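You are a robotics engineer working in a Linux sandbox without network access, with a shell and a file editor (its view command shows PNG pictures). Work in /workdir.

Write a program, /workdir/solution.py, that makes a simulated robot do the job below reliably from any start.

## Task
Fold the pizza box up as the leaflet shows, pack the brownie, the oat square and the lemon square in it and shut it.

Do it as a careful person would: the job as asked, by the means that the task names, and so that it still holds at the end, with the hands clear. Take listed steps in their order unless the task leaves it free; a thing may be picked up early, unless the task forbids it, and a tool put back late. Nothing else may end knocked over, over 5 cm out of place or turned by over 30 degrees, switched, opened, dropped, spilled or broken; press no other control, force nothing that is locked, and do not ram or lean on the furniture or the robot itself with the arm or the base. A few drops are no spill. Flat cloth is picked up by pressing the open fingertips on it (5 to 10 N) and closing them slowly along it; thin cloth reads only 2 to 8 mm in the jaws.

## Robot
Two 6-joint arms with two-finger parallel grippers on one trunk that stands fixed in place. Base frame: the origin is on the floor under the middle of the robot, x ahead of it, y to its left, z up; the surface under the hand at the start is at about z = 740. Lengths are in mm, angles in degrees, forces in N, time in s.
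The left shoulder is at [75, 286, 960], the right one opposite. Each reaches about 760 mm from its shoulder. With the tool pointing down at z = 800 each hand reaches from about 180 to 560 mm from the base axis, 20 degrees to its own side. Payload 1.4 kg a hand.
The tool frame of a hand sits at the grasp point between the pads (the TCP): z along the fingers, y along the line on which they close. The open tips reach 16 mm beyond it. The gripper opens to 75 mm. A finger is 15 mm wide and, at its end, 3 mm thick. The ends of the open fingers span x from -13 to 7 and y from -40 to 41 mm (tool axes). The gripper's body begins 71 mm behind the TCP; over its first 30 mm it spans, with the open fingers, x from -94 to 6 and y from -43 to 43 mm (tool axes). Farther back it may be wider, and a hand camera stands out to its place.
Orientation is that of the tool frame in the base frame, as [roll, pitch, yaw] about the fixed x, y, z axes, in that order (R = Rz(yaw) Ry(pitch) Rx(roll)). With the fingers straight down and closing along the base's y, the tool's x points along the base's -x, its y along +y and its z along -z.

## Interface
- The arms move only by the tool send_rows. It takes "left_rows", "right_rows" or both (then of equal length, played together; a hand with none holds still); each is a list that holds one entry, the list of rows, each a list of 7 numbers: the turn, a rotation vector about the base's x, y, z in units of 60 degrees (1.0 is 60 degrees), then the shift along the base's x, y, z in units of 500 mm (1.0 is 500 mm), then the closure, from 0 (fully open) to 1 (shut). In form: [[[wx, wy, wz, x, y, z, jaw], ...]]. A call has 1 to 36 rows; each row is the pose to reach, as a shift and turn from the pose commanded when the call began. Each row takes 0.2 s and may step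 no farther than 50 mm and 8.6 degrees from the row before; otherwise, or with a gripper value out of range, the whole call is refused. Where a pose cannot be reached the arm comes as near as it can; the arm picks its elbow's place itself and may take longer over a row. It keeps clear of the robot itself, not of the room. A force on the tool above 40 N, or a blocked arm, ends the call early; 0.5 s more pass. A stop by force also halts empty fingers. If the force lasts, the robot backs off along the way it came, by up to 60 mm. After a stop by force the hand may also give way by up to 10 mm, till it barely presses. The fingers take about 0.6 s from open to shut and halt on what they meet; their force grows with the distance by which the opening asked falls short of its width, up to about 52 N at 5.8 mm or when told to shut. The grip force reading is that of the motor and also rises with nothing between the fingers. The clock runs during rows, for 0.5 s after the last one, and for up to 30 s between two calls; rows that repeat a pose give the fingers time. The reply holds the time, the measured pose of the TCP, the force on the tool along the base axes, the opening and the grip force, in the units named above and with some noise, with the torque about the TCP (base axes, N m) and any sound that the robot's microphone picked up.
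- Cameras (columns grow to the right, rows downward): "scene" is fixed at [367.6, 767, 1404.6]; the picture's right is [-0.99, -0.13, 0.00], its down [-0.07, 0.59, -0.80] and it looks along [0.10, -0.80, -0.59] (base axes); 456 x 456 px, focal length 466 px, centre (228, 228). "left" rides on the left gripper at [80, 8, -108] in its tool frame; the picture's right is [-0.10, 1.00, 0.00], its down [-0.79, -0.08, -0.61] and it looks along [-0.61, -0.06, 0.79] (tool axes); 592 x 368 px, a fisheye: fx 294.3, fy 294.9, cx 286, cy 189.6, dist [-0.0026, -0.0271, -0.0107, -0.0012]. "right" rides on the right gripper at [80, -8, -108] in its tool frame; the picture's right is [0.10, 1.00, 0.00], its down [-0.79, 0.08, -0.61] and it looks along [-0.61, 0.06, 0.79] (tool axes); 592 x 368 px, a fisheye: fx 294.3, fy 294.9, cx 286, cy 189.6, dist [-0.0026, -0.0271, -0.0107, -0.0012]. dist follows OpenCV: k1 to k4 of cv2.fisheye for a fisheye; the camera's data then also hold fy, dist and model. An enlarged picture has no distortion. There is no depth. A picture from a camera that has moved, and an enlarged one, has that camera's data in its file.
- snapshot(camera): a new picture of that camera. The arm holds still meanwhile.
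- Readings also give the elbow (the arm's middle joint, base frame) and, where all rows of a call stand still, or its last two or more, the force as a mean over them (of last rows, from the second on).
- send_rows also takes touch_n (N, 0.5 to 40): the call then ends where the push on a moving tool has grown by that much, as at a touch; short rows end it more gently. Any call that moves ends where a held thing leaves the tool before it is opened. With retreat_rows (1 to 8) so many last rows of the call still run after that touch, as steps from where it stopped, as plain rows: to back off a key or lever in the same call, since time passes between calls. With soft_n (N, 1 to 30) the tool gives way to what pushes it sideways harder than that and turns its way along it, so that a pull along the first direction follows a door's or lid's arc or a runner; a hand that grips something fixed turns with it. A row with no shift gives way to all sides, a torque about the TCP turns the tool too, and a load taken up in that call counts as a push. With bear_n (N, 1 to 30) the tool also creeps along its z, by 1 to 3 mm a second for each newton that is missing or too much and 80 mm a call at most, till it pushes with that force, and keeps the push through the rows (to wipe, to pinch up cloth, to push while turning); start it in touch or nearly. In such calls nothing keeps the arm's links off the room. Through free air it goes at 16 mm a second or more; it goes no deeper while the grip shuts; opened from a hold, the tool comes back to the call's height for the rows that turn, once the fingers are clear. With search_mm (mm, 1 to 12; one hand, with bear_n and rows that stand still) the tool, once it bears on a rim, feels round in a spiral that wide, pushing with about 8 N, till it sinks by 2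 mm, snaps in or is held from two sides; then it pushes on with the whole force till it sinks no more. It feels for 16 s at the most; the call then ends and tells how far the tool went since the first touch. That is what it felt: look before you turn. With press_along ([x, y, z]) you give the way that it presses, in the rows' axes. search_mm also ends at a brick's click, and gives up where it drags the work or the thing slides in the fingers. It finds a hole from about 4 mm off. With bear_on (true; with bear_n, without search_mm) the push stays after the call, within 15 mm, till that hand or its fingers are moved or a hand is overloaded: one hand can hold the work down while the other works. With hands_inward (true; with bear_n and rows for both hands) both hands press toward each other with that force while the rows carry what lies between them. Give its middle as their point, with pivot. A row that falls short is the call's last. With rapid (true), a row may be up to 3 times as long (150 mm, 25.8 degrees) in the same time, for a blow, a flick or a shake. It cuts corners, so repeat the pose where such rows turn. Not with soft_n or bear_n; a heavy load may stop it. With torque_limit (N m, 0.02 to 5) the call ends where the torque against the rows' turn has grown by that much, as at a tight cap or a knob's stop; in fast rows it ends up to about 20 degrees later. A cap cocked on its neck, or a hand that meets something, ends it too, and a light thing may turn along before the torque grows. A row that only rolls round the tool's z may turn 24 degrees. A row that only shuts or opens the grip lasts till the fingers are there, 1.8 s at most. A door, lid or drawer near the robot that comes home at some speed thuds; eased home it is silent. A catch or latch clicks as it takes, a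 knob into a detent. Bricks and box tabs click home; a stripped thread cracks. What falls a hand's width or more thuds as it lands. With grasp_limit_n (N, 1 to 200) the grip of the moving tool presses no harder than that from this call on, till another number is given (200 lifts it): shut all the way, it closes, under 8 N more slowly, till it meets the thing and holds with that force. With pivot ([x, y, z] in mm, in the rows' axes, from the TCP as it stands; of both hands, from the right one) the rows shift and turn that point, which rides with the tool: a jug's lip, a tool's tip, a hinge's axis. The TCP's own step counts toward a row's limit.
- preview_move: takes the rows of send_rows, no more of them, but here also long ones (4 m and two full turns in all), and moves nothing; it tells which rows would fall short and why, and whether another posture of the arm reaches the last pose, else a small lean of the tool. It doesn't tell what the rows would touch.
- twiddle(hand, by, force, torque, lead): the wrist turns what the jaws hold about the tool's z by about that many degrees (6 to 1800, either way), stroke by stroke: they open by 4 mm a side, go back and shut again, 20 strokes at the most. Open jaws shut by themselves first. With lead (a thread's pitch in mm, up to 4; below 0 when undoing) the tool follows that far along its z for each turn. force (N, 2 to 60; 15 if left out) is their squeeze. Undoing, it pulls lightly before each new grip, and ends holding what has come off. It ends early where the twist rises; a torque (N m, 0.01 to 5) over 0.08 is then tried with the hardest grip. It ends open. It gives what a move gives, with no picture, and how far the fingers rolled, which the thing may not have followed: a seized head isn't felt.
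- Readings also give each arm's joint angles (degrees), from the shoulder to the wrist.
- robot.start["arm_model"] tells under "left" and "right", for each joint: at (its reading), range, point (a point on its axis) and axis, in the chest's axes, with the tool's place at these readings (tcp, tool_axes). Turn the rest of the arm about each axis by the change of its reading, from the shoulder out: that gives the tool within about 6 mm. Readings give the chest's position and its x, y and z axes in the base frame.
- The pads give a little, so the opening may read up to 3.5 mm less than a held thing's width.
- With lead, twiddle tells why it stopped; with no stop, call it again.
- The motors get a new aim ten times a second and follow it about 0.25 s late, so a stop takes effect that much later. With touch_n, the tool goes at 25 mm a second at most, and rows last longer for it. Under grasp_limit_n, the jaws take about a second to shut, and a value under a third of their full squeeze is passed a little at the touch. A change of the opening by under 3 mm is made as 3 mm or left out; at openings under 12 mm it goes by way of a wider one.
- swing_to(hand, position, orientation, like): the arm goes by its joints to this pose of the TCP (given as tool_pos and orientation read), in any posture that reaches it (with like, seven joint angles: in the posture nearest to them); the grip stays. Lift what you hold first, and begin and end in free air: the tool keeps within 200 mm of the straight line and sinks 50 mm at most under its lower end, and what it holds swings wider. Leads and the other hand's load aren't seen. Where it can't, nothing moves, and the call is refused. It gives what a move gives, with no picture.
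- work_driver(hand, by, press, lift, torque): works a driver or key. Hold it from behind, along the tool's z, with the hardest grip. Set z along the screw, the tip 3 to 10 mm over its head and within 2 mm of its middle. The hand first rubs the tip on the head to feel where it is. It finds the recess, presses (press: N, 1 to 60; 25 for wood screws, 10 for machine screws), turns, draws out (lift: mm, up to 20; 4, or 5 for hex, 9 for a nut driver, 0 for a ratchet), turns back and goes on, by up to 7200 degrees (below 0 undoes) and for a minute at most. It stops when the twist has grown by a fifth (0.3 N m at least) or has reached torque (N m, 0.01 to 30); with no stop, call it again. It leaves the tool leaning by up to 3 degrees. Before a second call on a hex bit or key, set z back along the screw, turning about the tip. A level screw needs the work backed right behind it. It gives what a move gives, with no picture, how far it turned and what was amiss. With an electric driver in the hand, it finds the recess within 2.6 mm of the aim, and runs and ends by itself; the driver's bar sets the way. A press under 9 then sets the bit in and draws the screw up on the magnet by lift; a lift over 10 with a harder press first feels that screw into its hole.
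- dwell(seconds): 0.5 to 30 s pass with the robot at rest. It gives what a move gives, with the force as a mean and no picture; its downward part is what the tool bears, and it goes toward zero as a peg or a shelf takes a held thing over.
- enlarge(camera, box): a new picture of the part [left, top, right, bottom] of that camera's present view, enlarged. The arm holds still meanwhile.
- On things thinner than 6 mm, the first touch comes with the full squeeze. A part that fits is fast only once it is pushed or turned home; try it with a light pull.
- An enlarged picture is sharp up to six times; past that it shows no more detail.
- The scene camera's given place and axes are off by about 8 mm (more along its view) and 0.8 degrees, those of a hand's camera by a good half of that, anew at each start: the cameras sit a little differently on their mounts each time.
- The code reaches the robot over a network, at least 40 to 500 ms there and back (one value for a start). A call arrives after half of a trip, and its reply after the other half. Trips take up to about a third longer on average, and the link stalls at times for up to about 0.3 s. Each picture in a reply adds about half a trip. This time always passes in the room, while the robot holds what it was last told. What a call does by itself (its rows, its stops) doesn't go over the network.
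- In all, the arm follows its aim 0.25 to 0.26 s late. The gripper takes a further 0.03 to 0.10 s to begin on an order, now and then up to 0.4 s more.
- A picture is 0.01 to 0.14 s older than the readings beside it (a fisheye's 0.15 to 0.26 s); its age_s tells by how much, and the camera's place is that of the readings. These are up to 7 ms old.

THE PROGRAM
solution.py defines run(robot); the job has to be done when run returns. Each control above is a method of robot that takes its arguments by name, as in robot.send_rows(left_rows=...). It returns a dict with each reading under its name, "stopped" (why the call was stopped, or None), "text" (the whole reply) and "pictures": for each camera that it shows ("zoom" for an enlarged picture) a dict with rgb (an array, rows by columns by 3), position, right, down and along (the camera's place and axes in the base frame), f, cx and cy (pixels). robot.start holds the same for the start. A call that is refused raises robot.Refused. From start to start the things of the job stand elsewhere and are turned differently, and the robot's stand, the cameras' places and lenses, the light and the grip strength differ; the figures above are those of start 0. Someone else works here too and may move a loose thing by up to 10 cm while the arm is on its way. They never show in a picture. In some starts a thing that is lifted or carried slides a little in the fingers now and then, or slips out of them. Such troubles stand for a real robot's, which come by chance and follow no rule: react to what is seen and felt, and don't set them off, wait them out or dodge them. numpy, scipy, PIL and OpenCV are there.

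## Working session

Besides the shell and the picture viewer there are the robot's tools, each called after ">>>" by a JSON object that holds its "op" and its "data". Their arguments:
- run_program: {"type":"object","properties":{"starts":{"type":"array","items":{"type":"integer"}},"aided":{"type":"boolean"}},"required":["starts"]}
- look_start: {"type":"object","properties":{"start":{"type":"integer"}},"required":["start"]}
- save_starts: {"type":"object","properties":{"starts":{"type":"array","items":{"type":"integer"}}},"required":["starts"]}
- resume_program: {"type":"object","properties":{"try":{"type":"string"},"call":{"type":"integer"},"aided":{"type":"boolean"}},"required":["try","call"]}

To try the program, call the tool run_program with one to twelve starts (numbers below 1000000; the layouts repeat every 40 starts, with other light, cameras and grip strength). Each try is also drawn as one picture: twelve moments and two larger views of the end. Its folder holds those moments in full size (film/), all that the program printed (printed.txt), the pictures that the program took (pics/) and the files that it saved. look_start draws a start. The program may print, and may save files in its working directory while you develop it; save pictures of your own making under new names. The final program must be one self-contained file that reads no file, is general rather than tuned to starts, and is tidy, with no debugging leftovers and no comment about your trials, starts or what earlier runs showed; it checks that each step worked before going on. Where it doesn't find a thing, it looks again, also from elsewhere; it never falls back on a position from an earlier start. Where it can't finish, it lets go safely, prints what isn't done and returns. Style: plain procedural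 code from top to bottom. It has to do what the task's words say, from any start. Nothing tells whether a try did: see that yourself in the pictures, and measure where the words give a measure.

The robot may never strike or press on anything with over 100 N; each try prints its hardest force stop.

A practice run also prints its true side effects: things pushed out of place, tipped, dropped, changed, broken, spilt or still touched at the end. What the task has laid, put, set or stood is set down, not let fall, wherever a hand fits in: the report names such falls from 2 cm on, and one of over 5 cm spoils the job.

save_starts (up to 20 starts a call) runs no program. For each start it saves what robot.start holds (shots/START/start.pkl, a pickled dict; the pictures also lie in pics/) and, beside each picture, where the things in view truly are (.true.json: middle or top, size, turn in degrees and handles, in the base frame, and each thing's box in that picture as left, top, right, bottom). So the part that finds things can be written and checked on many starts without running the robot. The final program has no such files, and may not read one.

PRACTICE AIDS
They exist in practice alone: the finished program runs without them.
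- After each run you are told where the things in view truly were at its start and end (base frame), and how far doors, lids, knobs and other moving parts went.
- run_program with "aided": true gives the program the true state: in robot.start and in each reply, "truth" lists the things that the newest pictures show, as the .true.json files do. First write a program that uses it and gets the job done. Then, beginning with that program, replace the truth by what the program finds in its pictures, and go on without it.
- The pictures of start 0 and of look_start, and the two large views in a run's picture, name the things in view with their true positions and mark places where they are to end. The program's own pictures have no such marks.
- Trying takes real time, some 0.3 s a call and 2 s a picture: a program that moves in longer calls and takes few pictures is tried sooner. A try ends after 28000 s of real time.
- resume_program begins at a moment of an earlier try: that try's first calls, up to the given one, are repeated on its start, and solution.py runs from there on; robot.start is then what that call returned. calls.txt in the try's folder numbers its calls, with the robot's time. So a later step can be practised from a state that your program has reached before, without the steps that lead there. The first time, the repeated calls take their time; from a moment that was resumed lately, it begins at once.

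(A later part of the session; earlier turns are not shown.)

View /workdir/runs/077_start246/film.png

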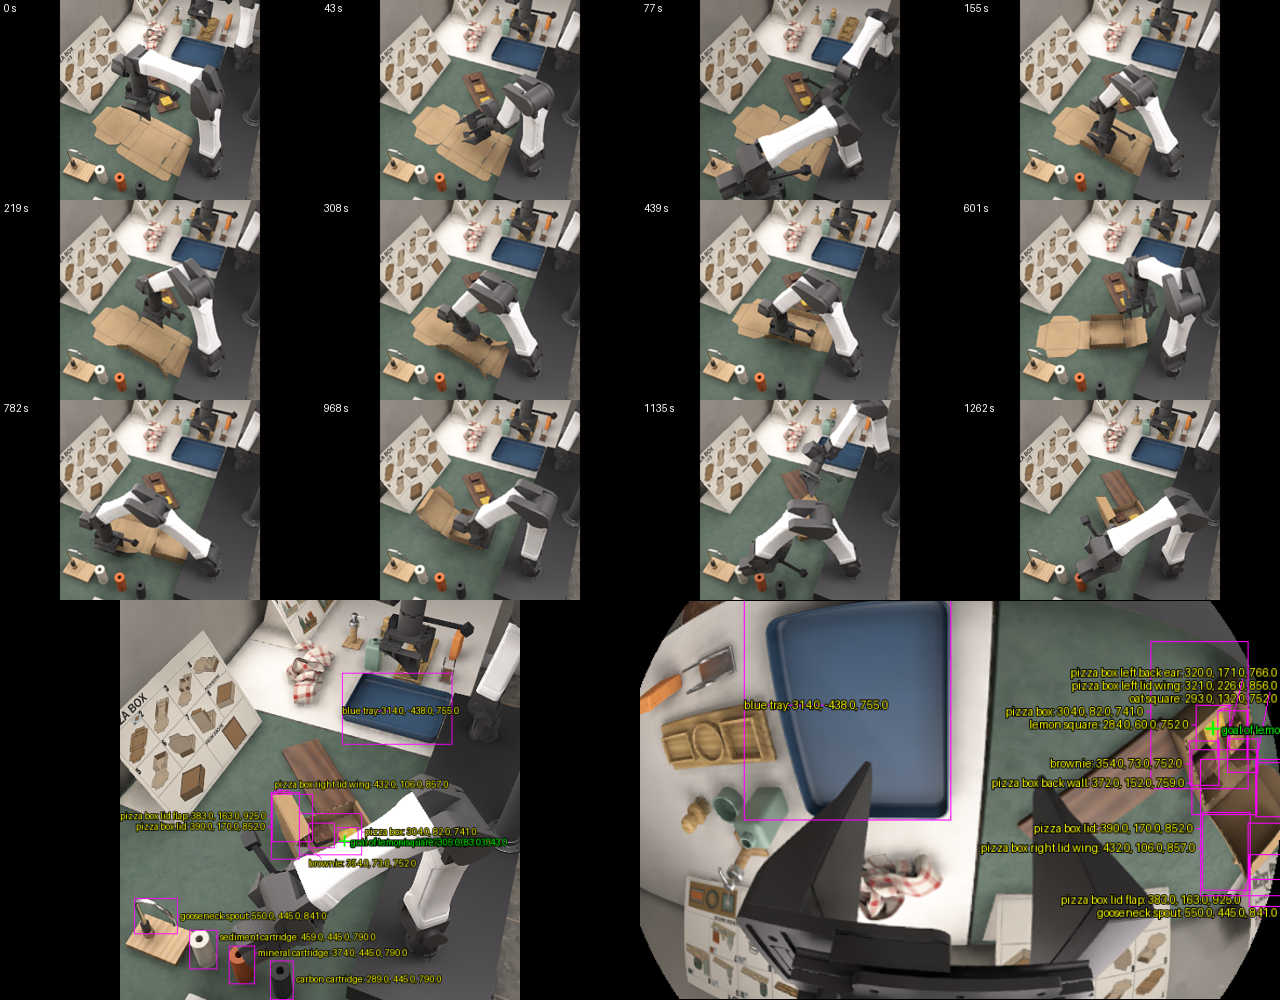

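```bash
cd /workdir && cat src/g_run.py && cat src/f_pack.py
```

```text
# ---------------------------------------------------------------- the job

def station(x, nearest, farthest=1000, sideways=(60, 150), yaw=-90):
    """A good place for the box: about x ahead of the robot, and within these distances of the table's edge."""
    return np.array([np.clip(x, S['edge'] + nearest, S['edge'] + farthest), np.clip(S['place'][0][1], *sideways), yaw])


def fold_sides():
    for name in SIDE.values():
        fold_flap(name + ' side', station(400, 140, 235))


def fold_ears():
    for sy, sx in product(SIDE, SIDE):
        fold_ear(sx, sy, station(400, 140, 240, (70, 130), -99))


def fold_front_wall():
    fold_front(station(400, 140, sideways=(100, 150)))


def fold_lid_flaps():
    for name in ('right lid wing', 'left lid wing', 'lid flap'):
        fold_flap(name, station(242, -20, sideways=(185, 250)))


STEPS = [('finding the box', survey), ('folding the sides up', fold_sides), ('folding the ears in', fold_ears),
         ('locking the front wall', fold_front_wall), ("creasing the lid's wings and flap", fold_lid_flaps),
         ('raising the back wall and the lid', lambda: raise_lid(station(365, 100))),
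         ('packing the cakes', lambda: pack_cakes(station(365, 100))),
         ('shutting the lid', lambda: shut_lid(station(365, 150)))]


def run(robot):
    S.update(robot=robot, reply=robot.start, errors={hand: ERRORS for hand in HANDS}, things=[], clicks=0, margin=6,
             angles={name: 0 for name in PANELS}, place=placed(360, 130, -90), alarm=0)
    for hand in HANDS:
        take_over(hand, 75)
    for n, (_, step) in enumerate(STEPS):
        try:
            step()
        except Unfinished as reason:
            print('Stopped because %s. Not done: %s.' % (reason, ', '.join(name for name, _ in STEPS[n:])))
            break
    recover()
    for hand in HANDS:
        attempt(park, hand)
# ---------------------------------------------------------------- the back wall and the lid

LID = [{'back wall': a, 'lid': b} for a in range(0, 91, 6) for b in range(0, 93, 4) if a / 5 <= b < 2 * a + 5]
OPEN_LID = [k for k in LID if sum(k.values()) < 80]
WINGS = {s: name + ' lid wing' for s, name in SIDE.items()}


def along(a):
    return np.array([0, cosd(a), sind(a)])


def lid_point(back, lid, r):
    return np.array([0, 81.6, 1.5]) + 47.3 * along(back) + r * along(back + lid)


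def lid_angle():
    return S['angles']['back wall'] + S['angles']['lid']


def peg(back, lid, x, push=0, gap=0):
    """For the right hand: its shut fingers reach in from the side and lie against the lid's outer face."""
    inward = along(back + lid + 90)
    slope, yaw = np.interp(back + lid, [40, 80, 163], [10, 0, 50]), np.interp(back + lid, [50, 95], [15, 0])
    R = turn(UP, -yaw) @ leaning(0, 90 - slope, 90)
    edge = (72 - x) * (R[:, 2] @ inward / R[0, 2] + 0.3 * abs(R[:, 1] @ inward)) + 7 * abs(R[:, 0] @ inward)
    return pose(lid_point(back, lid, 112) + x * X_AXIS - (max(4, edge) + 1.5 + gap) * inward, R, 0, F=push * inward)


def peg_sweep(back, lid, end, x):
    totals = np.linspace(back + lid, end, 9)
    backs = np.minimum(back + 0.9 * (totals - totals[0]), 90)
    return [peg(a, total - a, x, min((total - totals[0]) / 30, 2)) for a, total in zip(backs, totals)]


def clamp(tip, w=0, up=0, press=0, n=0):
    """For the left hand: the front wall is in its jaws, and the box is tipped up about its front edge."""
    hinge = np.array([0, -83, 0])
    return pose(hinge + turn(X_AXIS, tip) @ ([-14, -78.2, 32] - hinge) + up * UP, leaning(tip, -28), w, F=-press * UP, n=n)


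def plan_raise():
    plans, sweep = [], peg_sweep(23, 18, 118, 45)
    for s, hand in SIDE.items():
        pegs = sided(s, [shifted(sweep[0], 58 * X_AXIS)] + sweep)
        clamps = sided(s, [clamp(0, 30, 70), clamp(0, 30), clamp(0, n=5), clamp(22, press=2), clamp(0, press=5), clamp(0, 30, n=3)])
        (score, B), (holding, H) = merit(hand, pegs), merit(OTHER[hand], clamps)
        score = min(score, holding, on_table([0, -90, 0]), 30)
        if score > 0:
            score = min(score, apart(B, H[2:4]).min() - 15)
        plans.append((score, hand, pegs, clamps))
    return best_of(plans)


def sweep_lid(hand, pegs, clamps):
    """Tip the box so that a hand gets under the lid, and swing the lid past the upright and back."""
    holder = OTHER[hand]
    park(hand)
    approach(holder, clamps[0])
    work(holder, clamps[1:3], grasp_limit_n=200)
    if not 6 < opening(holder) < 13:
        raise Setback('the front wall is not in the jaws')
    work(holder, clamps[3:4], swing=4)
    travel(hand, on_box(pegs)[0])
    work(hand, pegs[1:2])
    work(holder, clamps[4:5], swing=4)
    for i in range(2, len(pegs), 2):
        work(hand, pegs[i:i + 2])
        if norm(pushing(hand)) > 8:
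            break
    work(hand, [dict(k, F=0 * UP) for k in pegs[i::-1]])
    work(holder, [clamps[5], clamps[0]])
    S['angles'].update({'back wall': 44, 'lid': 6})


def raise_lid(ideal):
    for n in range(4):
        attempt(sweep_lid, *arrange(ideal, plan_raise))
        look([OPEN_LID], slanted(25))
        if lid_angle() > 41.5 - n:
            return
    raise Unfinished('the lid does not stay up')


def lid_path(totals):
    """How back wall and lid share these angles, and the force on the wings that takes them there.

    The box is light. It stays in its place because the wrists turn the lid along till it is upright,
    and because the hands then push down along it.
    """
    def sag(a, b):
        lid = 7.3 * cosd(a + b) - 0.7 * sind(a + b)
        return np.array([lid + 4.7 * cosd(a), 0.6 * lid])

    rest, backs, path = np.array([S['angles']['back wall'], S['angles']['lid']]), np.arange(0, 89, 0.25), []
    for total in totals:
        folds, shove = np.array([backs, total - backs]), np.interp(total, [62, 80, 108, 132], [0, 4, 4, 0])
        moments = [[6.5], [10.5]] * (np.minimum(folds - (rest + sag(*rest))[:, None], 0.4 * folds + 10) + sag(*folds))
        moments += np.interp(total, [min(rest.sum(), 54), 55, 84, 104], [0, -50, -50, 70])
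        push = (moments[1] - 20 * shove) / 114
        i = abs(moments[0] - moments[1] - 47.3 * (push * cosd(folds[1]) - shove * sind(folds[1]))).argmin()
        path.append((*folds[:, i], push[i] * along(total + 90) - shove * along(total)))
    return path


def on_wing(s, tilt, lean, w, wing, back, lid, force=0, gap=0):
    """The outer finger against a wing's edge or face, with the push that holds the wing at this angle."""
    depth = 37.8 * sind(min(wing, 90)) - 21
    by_edge, by_tip = 37.8 * cosd(wing) - 21 * np.tan(np.radians(lean)), depth * cosd(wing) / sind(wing)
    rest = min(np.mean([S['angles'][name] for name in WINGS.values()]), 61)  # unequal pushes would shift the box
    push = max(wing - rest, 0) / np.interp(by_tip - by_edge, [-2, 2], [8, 5.1])
    tip = lid_point(back, lid, 114) + depth * along(back + lid + 90) + s * (74 + max(by_edge, by_tip) + gap) * X_AXIS
    return pose(tip, leaning(tilt, s * lean, 90), w, (0, -s * w / 2, 14), force / 2 - s * push * X_AXIS, 1)


def drawn_back(hand, k):
    """The way back along the fingers, as far as the arm reaches."""
    way = [shifted(k, -by * k['R'][:, 2], F=0 * UP, n=8) for by in (8, 20, 35, 50, 70)]
    return [way[0], way[max(np.cumprod(backward(hand, *tool_poses(way))[1] > 1).sum() - 1, 0)]]


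def wing_way(s, lean, first, last, path):
    """Come to a wing, squeeze it in and swing the lid down by it, with the hand tilted so far at first and at last.

    The inner finger leans away from the lid's flap, passes round it and ends on top of the lid, where it does the pushing.
    """
    back, lid, rest = (S['angles'][name] for name in ('back wall', 'lid', WINGS[s]))
    away, start = min(back + lid + 6, 62), min(back + lid, 83)
    beside = dict(on_wing(s, away, 18, 36, rest, back, lid, gap=14), n=0)
    stages = np.array([(away, 18, rest), (away, 18, (rest + 76) / 2), (away, 18, 76), (first, lean, 96)])
    way = [on_wing(s, tilt, leant, 36, wing, back, lid) for tilt, leant, wing in np.array(
        [np.interp(range(-3, 25), [0, 4, 8, 20], column) for column in stages.T]).T]
    for a, b, force in path:
        tilt = np.interp(a + b, [start, 84, 92, 155], [first, *[min(first + 1.15 * (84 - start), 80)] * 2, last])
        snug = 19.5 / max(-cosd(a + b - tilt), 0.1) / sind(lean)
        w = np.interp(a + b - tilt, [min(back + lid - first + 8, 40), 48, 115, 140], [36, 66, 66, min(snug, 66)])
        way.append(on_wing(s, tilt, lean, w, 96, a, b, force))
    return [shifted(beside, 45 * along(away + 90)), beside], way + way[-1:] * 4


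def plan_wings():
    options, path = {hand: [] for hand in HANDS}, lid_path(np.linspace(lid_angle(), 158.5, 44))
    for (s, hand), lean, first, last in product(SIDE.items(), (58, 50), (33, 42), (18, 0)):
        coming, way = wing_way(s, lean, first, last, path)
        score, B = merit(hand, coming + way[3::8] + [shifted(way[-1], -70 * way[-1]['R'][:, 2], F=0 * UP)])
        options[hand].append((min(score, 30) - (58 - lean) / 2 - (first - 15 - last) / 6, B, (coming, way)))
    (a, A, left), (b, B, right) = best_of(options['left']), best_of(options['right'])
    gap = min(apart(A[i], B[i]).min() for i in range(3, 11)) if min(a, b) > 0 else 0
    return min(a, b, gap, on_table([0, -130, 0]), max(190 - S['place'][0][1], 5)), {'left': left, 'right': right}


def swing_lid(least, ways):
    """Both hands squeeze the wings in and take the lid down by them, till they rub inside the side walls."""
    for hand in HANDS:
        park(hand)
    for hand in HANDS:
        approach(hand, ways[hand][0][0])
    move_hands({hand: on_box(ways[hand][0][1:]) for hand in HANDS}, grasp_limit_n=10)
    more = least
    for i in range(0, len(ways['left'][1]), 4):
        step = {hand: on_box([dict(k, F=k['F'] - s * more * X_AXIS) for k in ways[hand][1][i:i + 4]]) for s, hand in SIDE.items()}
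        move_hands(step)
        left, right = (to_box(step[hand][-1]['p']) - to_box(touching(hand)) for hand in HANDS)
        astray, slipped = max(abs(left[2]), abs(right[2]), abs(right[0] - left[0])) > 20, right[0] - left[0] > 13
        if (i > 4 and astray) or (24 < i < 56 and slipped):
            break
        more = np.clip(more + 0.15 * (left[0] - right[0]) * (i > 4), least, 5)
    else:
        S['angles'].update({'back wall': 89, 'lid': 71})
    move_hands({hand: drawn_back(hand, way[-1]) for hand, way in step.items()})


def plan_press():
    """How one hand presses on the lid, and how the other gets at the lid's flap, if that stands too far out."""
    plans, edge, pointing = [], LEANS[:, :, 0], LEANS[:, :, 2]
    on_lid = lid_point(S['angles']['back wall'], S['angles']['lid'], 112) + 9 * UP
    for s, hand in SIDE.items():
        presses = holds(OTHER[hand], [on_lid - 14 * s * X_AXIS], 12, LEANS[(pointing[:, 2] < -0.85) & (s * pointing[:, 0] > 0)])
        clear, press = best_hold(presses, arm_now(hand) + 999 * UP)
        plans.append((clear / 99, hand, [], press))
        score, spots, turns, _, _ = holds(hand, [(10 * s, -88, 67)], 0, LEANS[(pointing[:, 1] > 0.4) & (edge[:, 1] > -0.3)])
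        for i in (-score).argsort()[:30 * (S['angles']['lid flap'] < 100)]:
            at = pose(spots[i], turns[i], 0)
            nudge = [shifted(at, [0, -12, 32]), at, shifted(at, [0, 17, -2], F=np.array([0, 1.3, 1]), n=6), shifted(at, 4 * Y_AXIS, n=4)]
            ease, B = merit(hand, nudge)
            if ease > 0:
                clear, press = best_hold(presses, np.vstack([B, B + 20 * UP, B[:1] - 45 * UP]))
                plans.append((min(score[i], ease, clear, 22) * (1 + turns[i, 1, 2] / 4), hand, nudge, press))
    score, *plan = best_of(plans)
    if score < 0:
        raise Unfinished('the arms do not reach the lid')
    return plan


def press_lid(hand, nudge, press):
    """One hand presses the lid down. If need be, the other holds its flap in, so that this passes behind the front wall."""
    def pressing(total, force):
        return dict(press, p=lid_point(89, total - 89, 112) + [press['p'][0], 0, 2], F=-force * UP, n=4)

    def down_to(total):
        return to_box(fingertips(holder))[2] < pressing(total, 0)['p'][2]

    holder = OTHER[hand]
    for each in HANDS:
        park(each)
    if nudge:
        travel(hand, on_box(nudge)[0])
    approach(holder, shifted(press, 45 * UP))
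    work(holder, [press, pressing(lid_angle(), 3)], grasp_limit_n=20)
    for force in np.arange(3.5, 14, 1.5):
        if not down_to(158):
            work(holder, [pressing(159, force)])
    if nudge:
        work(holder, [pressing(max(lid_angle(), 159), 2.5)])
        work(hand, nudge[1:3], wait=1)
    for force in (7, 11):
        if not down_to(169):
            work(holder, [pressing(171, force)])
    if nudge:
        work(hand, [nudge[3], nudge[0]])
    if down_to(169):
        work(holder, [dict(pressing(180, 13), n=8)], wait=3)
        S['angles'].update({'back wall': 89, 'lid': 91})
    lift_off(holder, 60)
    park(holder)


def shut_lid(ideal):
    rest, squeezes = {wing: max(S['angles'][wing], 52) for wing in WINGS.values()}, cycle([-1, -2, 0])
    for _ in range(14):
        pressed = lid_angle() > 130
        if pressed:
            attempt(press_lid, *plan_press())
        else:
            attempt(swing_lid, next(squeezes), *arrange(ideal, plan_wings))
        look([[dict(k, **{wing: 89 if sum(k.values()) > 130 else rest[wing] for wing in rest})
               for k in LID if pressed or sum(k.values()) < 170],
              [{'lid flap': angle} for angle in [S['angles']['lid flap']] + [45, 20] * bool(pressed)]], slanted(40, range(180, 361, 30)))
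        if S['angles']['lid flap'] < 60 and lid_angle() > 172:
            raise Unfinished("the lid's flap is bent outward")
        if pressed and lid_angle() > 175:
            return
    raise Unfinished('the lid does not stay shut')


# ---------------------------------------------------------------- the cakes

CAKE = 42.0
CAKE_SPOTS = [(0, -22), (-36, 32), (36, 32)]
# The colours of the cakes' tops: the least red, and the least and most blue.
CAKE_TINTS = {'brownie': (0.22, -0.29, 0.14), 'oat square': (0.19, -0.57, -0.21), 'lemon square': (0.08, -1.24, -0.4)}


def squareness(view, P):
    """For each turn, how much each point of a level grid looks like the middle of a cake's top; and whether it is seen.

    Such a top is mottled, has the colour of one of the cakes, and has four straight edges round it.
    """
    eye = camera(view)
    U = project(view['lens'], eye, P)
    tint = cv2.remap(view['tint'], U.astype('f4'), None, cv2.INTER_LINEAR).astype('f4')
    seen = in_picture(U) & ~behind_arms(view['arms'], eye[0], P.reshape(-1, 3)).reshape(U.shape[:2])
    seen = cv2.blur(seen.astype('f4'), (27, 27)) > 0.9
    shades = cv2.GaussianBlur(tint[..., :2] + tint[..., 2:], (0, 0), 1)
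    xx, xy, yy = (cv2.Sobel(shades, -1, a, 2 - a) / 4 for a in range(3))
    specks = cv2.blur(np.clip((-(xx + yy) / 2 - 1.2 * np.hypot((xx - yy) / 2, xy)) / 0.005 - 0.7, 0, 1).max(2), (11, 11))
    mottle = np.prod([np.roll(specks, shift, (0, 1)) for shift in product((-5, 5), repeat=2)], 0) ** 0.25
    red, blue = cv2.split(cv2.blur(tint[..., :2], (4, 4)))
    even = np.max([cv2.blur(((red > least) & (low < blue) & (blue < high)).astype('f4'), (21, 21))
                   for least, low, high in CAKE_TINTS.values()], 0)
    inside = cv2.blur(cv2.dilate(np.clip(6 * even - 4.3, 0, 1) * np.clip(10 * mottle, 0, 1), np.ones((5, 5))), (5, 5))
    scores, middle = [], (len(P) - 1) / 2
    for yaw in range(0, 90, 6):
        M, sides = cv2.getRotationMatrix2D((middle, middle), -yaw, 1), 1
        turned = cv2.warpAffine(tint * np.float32([2, 1.5, 1]), M, seen.shape, borderMode=cv2.BORDER_REPLICATE)
        slopes = [(v * v).sum(2) for v in np.gradient(turned, axis=(0, 1))]
        for axis, kernel in enumerate(((22, 2), (2, 22))):
            change = cv2.blur(np.maximum(slopes[axis] - 5 * slopes[1 - axis], 0) / (sum(slopes) + 0.015 ** 2), kernel) + 0.03
            sides = sides * np.roll(change, 15, axis) * np.roll(change, -15, axis)
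        scores.append(cv2.warpAffine(sides ** 0.25, M, seen.shape, flags=cv2.INTER_LINEAR | cv2.WARP_INVERSE_MAP))
    return seen * inside * np.array(scores), seen


def cakes_in(views, middle, radius, heights):
    """The cakes round a spot whose tops are at one of these heights: the middle of each top and its turn, surest first."""
    axis, scores, found = np.arange(-radius, radius + 1, 1.5), [], []
    P = np.array([np.dstack(np.meshgrid(middle[0] + axis, middle[1] + axis, [TABLE + z], indexing='ij')) for z in heights])
    if not views:
        return []
    for level in P:
        score, seen = (sum(part) for part in zip(*[squareness(view, level) for view in views]))
        scores.append(score / np.maximum(seen, min(len(views), 1.5)))
    yaws, scores = 6 * np.argmax(scores, 1), np.max(scores, 1)
    while scores.max() > 0.3:
        best = np.unravel_index(scores.argmax(), scores.shape)
        found.append((P[best], yaws[best]))
        scores[norm((P - P[best])[..., :2]) < 36] = 0
    return found


def views_on(hand, target, radius, count):
    """Pictures of a spot from different sides."""
    points = target + radius * turn(UP, np.arange(0, 360, 15)) @ X_AXIS
    attempt(park, OTHER[hand])
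    Q, origins, seen = viewpoints(hand, target, 190 + 0.7 * radius, points)
    p, R = forward(hand, Q)
    eyes, score, views = p + R @ S['cameras'][hand][1][0], seen.mean(1) - 0.02 * abs(off_by(origins, [UP]) - 22), []
    for _ in range(min(count, len(Q))):
        best = (score - 0.1 * abs(Q - S[hand]['aim']).max(1)).argmax()
        attempt(lambda: views.append(go_and_see(hand, Q[best])))
        score -= np.exp(-norm(eyes - eyes[best]) / 90)
    return views


def in_box(p):
    return abs(to_box(p)[:2]).max() < 75


def loose_cakes(offset):
    """The cakes on the board or on the table, to the right of the box."""
    middle = np.array([430, min(S['place'][0][1] - 300, -160), TABLE + 31]) + offset
    cakes = cakes_in(views_on('right', middle, 200 - norm(offset) / 2, 4), middle, 290, (31, 19))
    return [cake for cake in cakes if not in_box(cake[0])]


def packed_cakes(hand):
    """Where the cakes are that can be seen in the box, on its floor or on one another."""
    cakes = cakes_in(views_on(hand, from_box([0, 0, 22]), 60, 2), S['place'][0], 110, (22, 41))
    return [to_box(p)[:2] for p, _ in cakes if in_box(p)]


def cake_spot():
    """A free spot on the box's floor or, if there is none, on top of another cake."""
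    spots = np.array(CAKE_SPOTS + list(product(range(-42, 43, 14), range(-22, 39, 6))), float)
    for other in S['packed'][:2]:
        spots = spots[(abs(spots - other) > [50, 49]).any(1)]
    return (spots[0], 5.5) if len(spots) else (np.clip(S['packed'][0], [-42, -22], [42, 38]), 24.5)


def plan_cake(cake, cakes):
    plans, local, (spot, z) = [(-99,)], to_box(cake[0] - 15.5 * UP), cake_spot()
    others = np.array([to_box(p) for p, _ in cakes if p is not cake[0]] + [999 * UP])
    for (s, hand), pitch, quarter in product(SIDE.items(), (0, 7, 15, 25, 35, 45), range(4)):
        spin, level = cake[1] - yaw_of(S['place'][1]) + 90 * quarter, leaning(0, s * pitch, 90 + 90 * s)
        held, halfway = turn(UP, spin) @ level, turn(UP, ((spin + 180) % 360 - 180) / 2) @ level
        gate, low = np.array([np.clip(local[0], -125, 125), spot[1], 75]), 53 if abs(local[0]) > 170 else 75
        taking = [pose(local + 50 * UP, held, 75), pose(local + 8 * UP, held, 70), pose(local, held, 70)]
        carrying = [pose([*local[:2], low], held, 0), pose([*(local + gate)[:2] / 2, low], halfway, 0), pose(gate, level, 0),
                    pose([*spot, 73], level, 0), pose([*spot, z], level, 0)]
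        way = [shifted(k, (47.5 - local[2]) * UP) for k in taking] + [shifted(k, 8 * UP, w=CAKE) for k in carrying]
        Q, margin, _, aimed = reach(hand, on_box(taking + carrying))
        gap = min(norm(others - local - 15.5 * UP - 38 * side * held[:, 1]).min() for side in SIDE) - 30
        score = min(4 * margin.min(), leeway(hand, aimed), 3 * gap, merit(hand, way, ())[0], 30)
        peek = pose(local + 55 * UP, turn(UP, spin) @ leaning(0, s * min(pitch, 15), 90 + 90 * s), 75)
        plans.append((score - 99 * (abs(np.diff(Q[:, 5])).max() > 2) - abs(pitch - 22) / 5 - 2 * abs(Q[0, 5] - Q[-1, 5]),
                      hand, cake, peek, taking, carrying))
    return best_of(plans)


def holding_cake(hand):
    return CAKE - 12 < opening(hand) < CAKE + 7


def carry(hand, way, **options):
    if holding_cake(hand):
        work(hand, way, **options)
    if not holding_cake(hand):
        raise Setback('no cake is in the jaws')


def lower(hand, low):
    """Lower a cake in small steps till it rests, for it may have slid down in the fingers. Gives the last waypoint."""
    lags = []
    for up in (19, 14, 10, 6.5, 3, 0):
        step = shifted(low, up * UP, n=2 * bool(lags))
        carry(hand, [step])
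        lags.append(to_box(fingertips(hand))[2] - step['p'][2])
        if lags[-1] > min(lags) + 3.5:
            break
    return step


def pack_cake(hand, cake, peek, taking, carrying):
    """Take a cake with a light grip and set it down in the box. If the way there is barred, set it down where it was."""
    park(OTHER[hand])
    travel(hand, on_box([peek if merit(hand, [peek], ())[0] > 10 else taking[0]])[0], wait=1)
    shifts = [(p - cake[0]) @ S['place'][1] for p, yaw in cakes_in([snapshot(hand)], cake[0], 60, [cake[0][2] - TABLE])
              if norm(p - cake[0]) < 14 and abs((yaw - cake[1] + 45) % 90 - 45) < 15]
    if not shifts and all(norm(p - cake[0]) > 8 for p in S['doubted']):
        S['doubted'].append(cake[0])
        raise Setback('the cake has moved')
    taking = [shifted(k, sum(shifts)) for k in taking]
    work(hand, taking)
    work(hand, [dict(taking[-1], w=0, n=2)], grasp_limit_n=4, wait=6)
    try:
        carry(hand, carrying[:-1], wait=1)
        glance(hand)
        resting = lower(hand, carrying[-1])
    except Setback:
        if holding_cake(hand):
            p, R = forward(hand, S[hand]['aim'])
            work(hand, [pose([*to_box(p + R @ TIP)[:2], 75], S['place'][1].T @ R, 0), shifted(taking[0], 10 * UP, w=0)])
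            lower(hand, dict(taking[-1], w=0))
        raise
    S['packed'].insert(0, resting['p'][:2])
    work(hand, [dict(resting, w=55, n=3), dict(carrying[-2], w=55)])


def pack_cakes(ideal):
    S['packed'], S['doubted'], seen, laid = [], [], [], 0
    for n, offset in enumerate(np.array([(0, 0, 0), (0, 0, 0), (-110, 90, 0), (0, 0, 0), (130, 0, 0), (-60, -130, 0)] * 2)):
        cakes = loose_cakes(offset)[:3 - min(laid, len(seen))]
        cakes.sort(key=lambda cake: norm(cake[0] - S['place'][0]))
        look([OPEN_LID], slanted(25))
        if not cakes and len(S['packed']) >= 3 and n > 1:
            return
        for i, cake in enumerate(cakes):
            if not attempt(pack_cake, *arrange(ideal, plan_cake, cake, cakes[i:])):
                break
            laid += 1
        seen = packed_cakes(HANDS[n % 2 - 1])
        if min(laid, len(seen)) >= 3:
            return look([OPEN_LID], slanted(25))
        S['packed'] = seen + [p for p in S['packed'] if all(norm(p - other) > 25 for other in seen)]
    raise Unfinished('only %d of the cakes are seen in the box' % len(seen))
```

```bash
cd /workdir && awk '$1>=432 && $1<=462' runs/077_start246/out.txt | cut -c1-230; cat src/d_look.py | sed -n 1,215p
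```

```text
432 look r q0.74 369,150,-89 bw36 l8
432 ===== shutting the lid cpu108
432 => plan_wings
432 planned both score 15 n1 cpu1 t1084 369,150,-89
435 glance l ok 0,0,0
437 glance r ok 0,0,0
438   . l -107,198,112 e2,3,3 F1,2,-1 w35.0 r 100,194,116 e-3,-4,-4 F-0,0,-1 w35.9 | 
439   . l -93,198,112 e-7,5,4 F1,5,-5 w35.0 r 86,194,116 e5,0,-5 F2,-4,3 w35.9 | 
440   . l -85,194,116 e-6,-2,-4 F1,-0,1 w35.0 r 81,193,118 e2,-0,-2 F-0,-1,1 w35.9 | 
441   . l -78,192,119 e1,-3,-3 F3,-0,1 w35.1 r 78,192,119 e-1,-2,-2 F-2,-1,1 w36.3 | 
442   . l -76,191,120 e-0,-5,-6 F3,-2,3 w35.1 r 76,191,120 e-2,1,-0 F-2,-2,2 w36.3 | 
443   . l -74,191,120 e1,-3,-4 F4,-1,2 w35.1 r 74,191,120 e-0,-2,-2 F-3,-2,3 w36.3 | 
444   . l -72,191,120 e1,-2,-2 F5,-1,1 w35.1 r 72,191,120 e-1,-3,-1 F-4,-1,2 w36.3 | 
445   . l -72,191,120 e0,-2,-3 F5,-1,1 w35.1 r 72,191,120 e-1,-3,-0 F-4,-1,2 w36.3 | 
446   . l -72,175,132 e0,-1,-2 F5,-0,2 w35.1 r 72,175,132 e-4,-0,2 F-8,1,-1 w36.3 | 
447   . l -72,152,145 e-0,-2,-2 F5,-1,2 w35.1 r 72,152,145 e-5,-0,3 F-7,1,-1 w36.3 | 
448   . l -72,128,153 e0,-2,-1 F5,-2,1 w35.1 r 72,128,153 e-5,-2,4 F-8,1,-2 w36.3 | 
449   . l -72,103,156 e0,-3,-2 F5,-2,0 w35.1 r 72,103,156 e-6,-4,4 F-7,0,-1 w36.3 | 
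450   . l -72,76,157 e0,-1,-0 F4,-3,-0 w35.1 r 72,76,157 e-5,-5,4 F-8,1,-2 w36.1 | 
451   . l -72,50,152 e0,-2,-2 F7,0,-3 w56.4 r 72,50,152 e-6,-5,3 F-6,-0,-2 w56.0 | 
452   . l -72,24,144 e4,-6,-1 F5,-1,-1 w66.7 r 72,24,144 e-7,-3,2 F-2,-3,1 w65.9 | 
453   . l -72,1,131 e5,-5,3 F6,0,-3 w66.3 r 72,1,131 e-3,-5,-2 F-3,-3,2 w66.1 | 
454   . l -72,-12,114 e9,-7,4 F7,1,-4 w66.3 r 72,-12,114 e1,-9,-8 F-4,-1,1 w66.1 | 
455   . l -72,-23,95 e9,1,11 F5,-1,-4 w60.4 r 72,-23,95 e0,-8,-5 F-3,-1,1 w59.7 | 
456   . l -72,-30,75 e10,-7,8 F3,0,-3 w28.7 r 72,-30,75 e-6,-10,-2 F-1,-0,2 w29.3 | 
457   . l -72,-30,75 e10,-7,8 F3,0,-3 w28.7 r 72,-30,75 e-6,-10,-2 F-1,-0,2 w28.9 | 
458   . l -132,-41,110 e-1,-0,-1 F-1,-0,1 w28.7 r 132,-41,110 e0,-3,-2 F3,-0,2 w28.5 | 
461 look r q0.42 468,235,-49 bw90 l44 llw89 rlw89 lf105
# ---------------------------------------------------------------- looking round

LEANS = np.array([turn(UP, a) @ turn(Y_AXIS, lean) @ turn(UP, spin - a) @ DOWN for lean in (0, 15, 28, 40, 50)
                  for a in (range(0, 360, 30) if lean else [0]) for spin in range(0, 360, 30)])
GAZE = np.array([-0.37, 0, 0.929])  # in the tool frame: the middle of what the camera sees past the fingers
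GRID = np.dstack([*(np.mgrid[:MAP_SHAPE[0], :MAP_SHAPE[1]] * CELL + MAP_CORNER[:, None, None]), np.full(MAP_SHAPE, TABLE)])


def snapshot(hand):
    return view_of(hand, call('snapshot', camera=hand)['pictures'][hand])


def viewpoints(hand, target, distance, points):
    """Safe poses that aim the camera at a target: joint angles, the camera's direction from there and which points it sees."""
    lens, (c, C) = S['cameras'][hand]
    eye = target - distance * LEANS @ GAZE
    Q, margin = backward(hand, eye - LEANS @ c, LEANS)
    R, eye, Q = LEANS[margin > 5], eye[margin > 5], Q[margin > 5]
    B = balls(hand, Q, 75)
    safe = np.min([room(B), off_card(B), off_body(hand, aimed_balls(hand, Q, 75)), apart(B, arm_now(OTHER[hand])) - 12], 0) > 18
    R, eye, Q = R[safe], eye[safe, None], Q[safe]
    U = project(lens, (eye, R @ C), points)
    across, row = abs(U[..., 0] - 286), U[..., 1]
    free = (row < 145) | ((across < 55) & (row < 265)) | (across > row - 60)
    return Q, -R @ GAZE, in_picture(U) & free & ~behind_chest(eye, points)


def go_and_see(hand, q):
    p, R = forward(hand, q)
    travel(hand, pose(p + R @ TIP, R, 75), wait=2)
    return snapshot(hand)


def rim_points(names):
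    frames = panel_frames(S['angles'])
    return from_box(np.vstack([np.c_[RIMS[name][::2, :2], 0 * RIMS[name][::2, 0]] @ frames[name][0].T + frames[name][1]
                               for name in names]))


def slanted(slant, bearings=range(0, 360, 30)):
    """Directions so far off the upright."""
    return turn(UP, bearings) @ [sind(slant), 0, cosd(slant)]


def off_by(directions, wanted):
    return np.degrees(np.arccos(np.minimum(directions @ np.transpose(wanted), 1))).min(1)


def look(choices=(), directions=(UP,)):
    """Find the box anew, best from one of these directions in its frame; from elsewhere too, if the picture is not clear."""
    names, tried = descendants([name for options in choices for name in options[0]]) or ['floor'], []
    hand = min(HANDS, key=lambda hand: norm(fingertips(hand) - S['place'][0]))
    for n in range(8):
        hand = OTHER[hand] if n in (2, 4, 6) else hand
        attempt(park, OTHER[hand])
        wanted = rim_points(names)
        points, target = np.vstack([wanted, rim_points(PANELS)]), (wanted.min(0) + wanted.max(0)) / 2
        Q, origins, seen = (np.concatenate(part) for part in zip(
            *[viewpoints(hand, target, distance + 25 * n, points) for distance in (250, 310)]))
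        if not len(Q):
            continue
        score = (seen[:, :len(wanted)].mean(1) + 0.6 * seen[:, len(wanted):].mean(1)
                 - 0.014 * off_by(origins @ S['place'][1], directions) - 0.12 * abs(Q - S[hand]['aim']).max(1)
                 - sum(norm(Q - q) < 0.6 for q in tried))
        tried.append(Q[score.argmax()])
        try:
            quality, place, angles = locate(go_and_see(hand, tried[-1]), choices)
        except Setback:
            recover()
            continue
        if quality > 0.5:
            moved = norm(place[0] - S['place'][0]) > 45
            S['place'], S['angles'] = place, angles
            if not moved:
                return
    raise Unfinished('the box cannot be seen')


def glance(hand):
    """Check from where the hand is that the box still lies where it did. An alarm is raised once for each place."""
    place, _, agreeing, quality = fit(snapshot(hand), S['place'], S['angles'], PANELS, reaches=(6, 3, 2.5), shift=2)
    if quality < 0.25 and len(agreeing['U']) / max(quality, 1e-3) > 70 and norm(S['place'][0] - S['alarm']) > 7:
        S['alarm'] = S['place'][0]
        raise Setback('the box has moved')
    if quality > 0.5:
        S['place'] = placed(*spot_of(place))


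def approach(hand, waypoint):
    travel(hand, on_box([waypoint])[0], wait=1)
    glance(hand)


def distances(taken):
    return cv2.distanceTransform((~taken).astype('u1'), cv2.DIST_L2, 5) * CELL


def under_box(margin):
    return cKDTree(from_box(card_points(S['angles']))[:, :2]).query(
        GRID[..., :2], distance_upper_bound=margin)[0] < margin


def map_table(views):
    """Map the table's front edge and what stands on it: low to the right of the box, higher to the left and behind."""
    seen, green, P = np.zeros(MAP_SHAPE), np.zeros(MAP_SHAPE), GRID.reshape(-1, 3)
    for view in views:
        eye = camera(view)
        U = project(view['lens'], eye, P)
        visible = in_picture(U) & (norm(P - eye[0]) < 750)
        visible[visible] = ~behind_arms(view['arms'], eye[0], P[visible])
        seen += visible.reshape(MAP_SHAPE)
        green += (visible & (sample(view['table'] * (view['tint'][..., 2] > -0.6), U) > 0.7)).reshape(MAP_SHAPE)
    green = binary_opening(green > 0.4 * seen, np.ones((4, 4)))
    x, y = GRID[..., 0], GRID[..., 1] - S['place'][0][1]
    columns = green.any(0) & (abs(y[0]) < 420)
    S['edge'] = np.percentile(x[green.argmax(0), 0][columns], 30)
    taken = binary_opening(~green & ~under_box(11) & (x > S['edge'] + 25), np.ones((4, 4)))
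    tall = np.roll(taken & (y > 60) & (x > S['edge'] + 390), 5, 1)  # it is narrower than its foot
    tall |= np.roll(tall, -14 if S['edge'] < 182 else -5, 0)  # it may overhang, and the chest hides a near edge
    S['things'] = [(distances(taken), 772), (distances(taken & (y > 0)), 845), (distances(tall), 945),
                   (distances(taken & (x > S['edge'] + 520)), 1000)]


def survey_poses(hand, dice):
    """Poses, as unlike each other as can be, from which the camera sees much of the flat blank."""
    points, options = rim_points(PANELS), []
    for _ in range(8):
        target = from_box([dice.uniform(-60, 60) - 25 * SIGN[hand], dice.uniform(-70, 230), 0])
        Q, origins, seen = viewpoints(hand, target, dice.uniform(230, 330), points)
        options.append(Q[(seen.mean(1) > 0.5) & (off_by(origins, [UP]) < 48)])
    options, chosen, route = np.vstack(options), [S[hand]['aim']], [S[hand]['aim']]
    for _ in range(10):
        chosen.append(options[norm((options[:, None] - chosen) * [2, 2, 2, 1, 1.3, 0.8]).min(1).argmax()])
    chosen = chosen[1:]
    while chosen:
        route.append(chosen.pop(int(abs(np.array(chosen) - route[-1]).max(1).argmin())))
    return route[1:]


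def match_blank(view, far, slack):
    place = search([view], S['place'], S['angles'], PANELS, far, 0.4 * far) if far else S['place']
    _, _, view['edges'], view['quality'] = fit(view, place, S['angles'], PANELS, slack=slack, reaches=(20, 12, 7, 4, 2.5))


def survey():
    """Find the flat blank, calibrate both arms on pictures of it and map the table."""
    pictures = S['robot'].start['pictures']
    S['balance'] = {hand: table_colour(pictures[hand]) for hand in HANDS}
    views = [view_of(hand, pictures[hand]) for hand in HANDS]
    S['cameras'] = {view['hand']: (view['lens'], view['mount']) for view in views}
    dice = np.random.default_rng(0)
    for _ in range(3):
        S['place'] = search(views[-4:], S['place'], S['angles'], PANELS, 200, 60)
        unknown = ~under_box(45)
        S['things'] = [(distances(unknown & (GRID[..., 1] < S['place'][0][1])), 790),
                       (distances(unknown & (GRID[..., 1] > S['place'][0][1])), 850),
                       (distances(unknown & (GRID[..., 0] > np.where(GRID[..., 1] > S['place'][0][1], 520, 660))), 1000)]
        views = []
        for hand in HANDS:
            attempt(park, OTHER[hand])
            for q in survey_poses(hand, dice):
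                attempt(lambda: views.append(go_and_see(hand, q)))
        attempt(lambda: views.append(go_and_see('right', backward('right', np.array([370, -200, 985]), DOWN)[0])))
        for far, slack in ((54, 20), (0, 5)):
            for view in views:
                match_blank(view, far, slack)
            good = [view for view in views if view['quality'] > 0.55]
            S['place'], S['errors'] = calibrate(good)
        sound = [view['hand'] for view in good if np.std(misfit(
            view, camera(view), S['place'], panel_frames({}), view['edges'])) < 2.5]
        if min(sound.count(hand) for hand in HANDS) >= 8:
            for hand in HANDS:
                S[hand]['aim'] = true_joints(hand)
            map_table(views)
            return
        S['errors'] = {hand: ERRORS for hand in HANDS}
    raise Unfinished('the flat box cannot be found')
```

```bash
cd /workdir && for s in 257 258 241 243 250 252 254 260 267; do echo "== $s: swings $(grep -c '=> plan_wings' runs/077_start$s/out.txt) $(grep -c Unfinished runs/077_start$s/out.txt)"; grep -v '^[0-9]*   \.' runs/077_start$s/out.txt | grep look | tail -n 1 | cut -c1-120; done; ls runs/077_start246/pics | tail -n 30 | tr '\n' ' '; ls runs/077_start246/film
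```

```text
== 257: swings 2 0
565 look l q0.77 386,149,-85 bw90 l88 llw89 rlw89 lf104
== 258: swings 2 0
736 look l q0.73 415,145,-91 bw90 l89 llw89 rlw89 lf104
== 241: swings 2 0
538 look l q0.76 381,107,-85 bw90 l89 llw89 rlw89 lf102
== 243: swings 2 0
527 look l q0.79 352,144,-96 bw90 l88 llw89 rlw89 lf106
== 250: swings 2 0
550 look l q0.84 366,164,-90 bw91 l89 llw89 rlw89 lf105
== 252: swings 1 0
602 look l q0.82 365,58,-89 bw91 l89 llw89 rlw89 lf103
== 254: swings 1 0
496 look l q0.68 359,150,-91 bw90 l90 llw89 rlw89 lf105
== 260: swings 1 0
474 look l q0.83 362,147,-93 bw91 l88 llw89 rlw89 lf103
== 267: swings 1 0
567 look l q0.78 357,155,-90 bw90 l88 llw89 rlw89 lf104
468_right.json 468_right.png 472_right.json 472_right.png 482_right.json 482_right.png 484_right.json 484_right.png 487_right.json 487_right.png 490_left.json 490_left.png 492_right.json 492_right.png 517_right.json 517_right.png 519_right.json 519_right.png 522_left.json 522_left.png 524_left.json 524_left.png 528_right.json 528_right.png 530_right.json 530_right.png 533_left.json 533_left.png 537_left.json 537_left.png 00_0s.png
01_43s.png
02_77s.png
03_155s.png
04_219s.png
05_308s.png
06_439s.png
07_601s.png
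08_782s.png
09_968s.png
10_1135s.png
11_1262s.png
```

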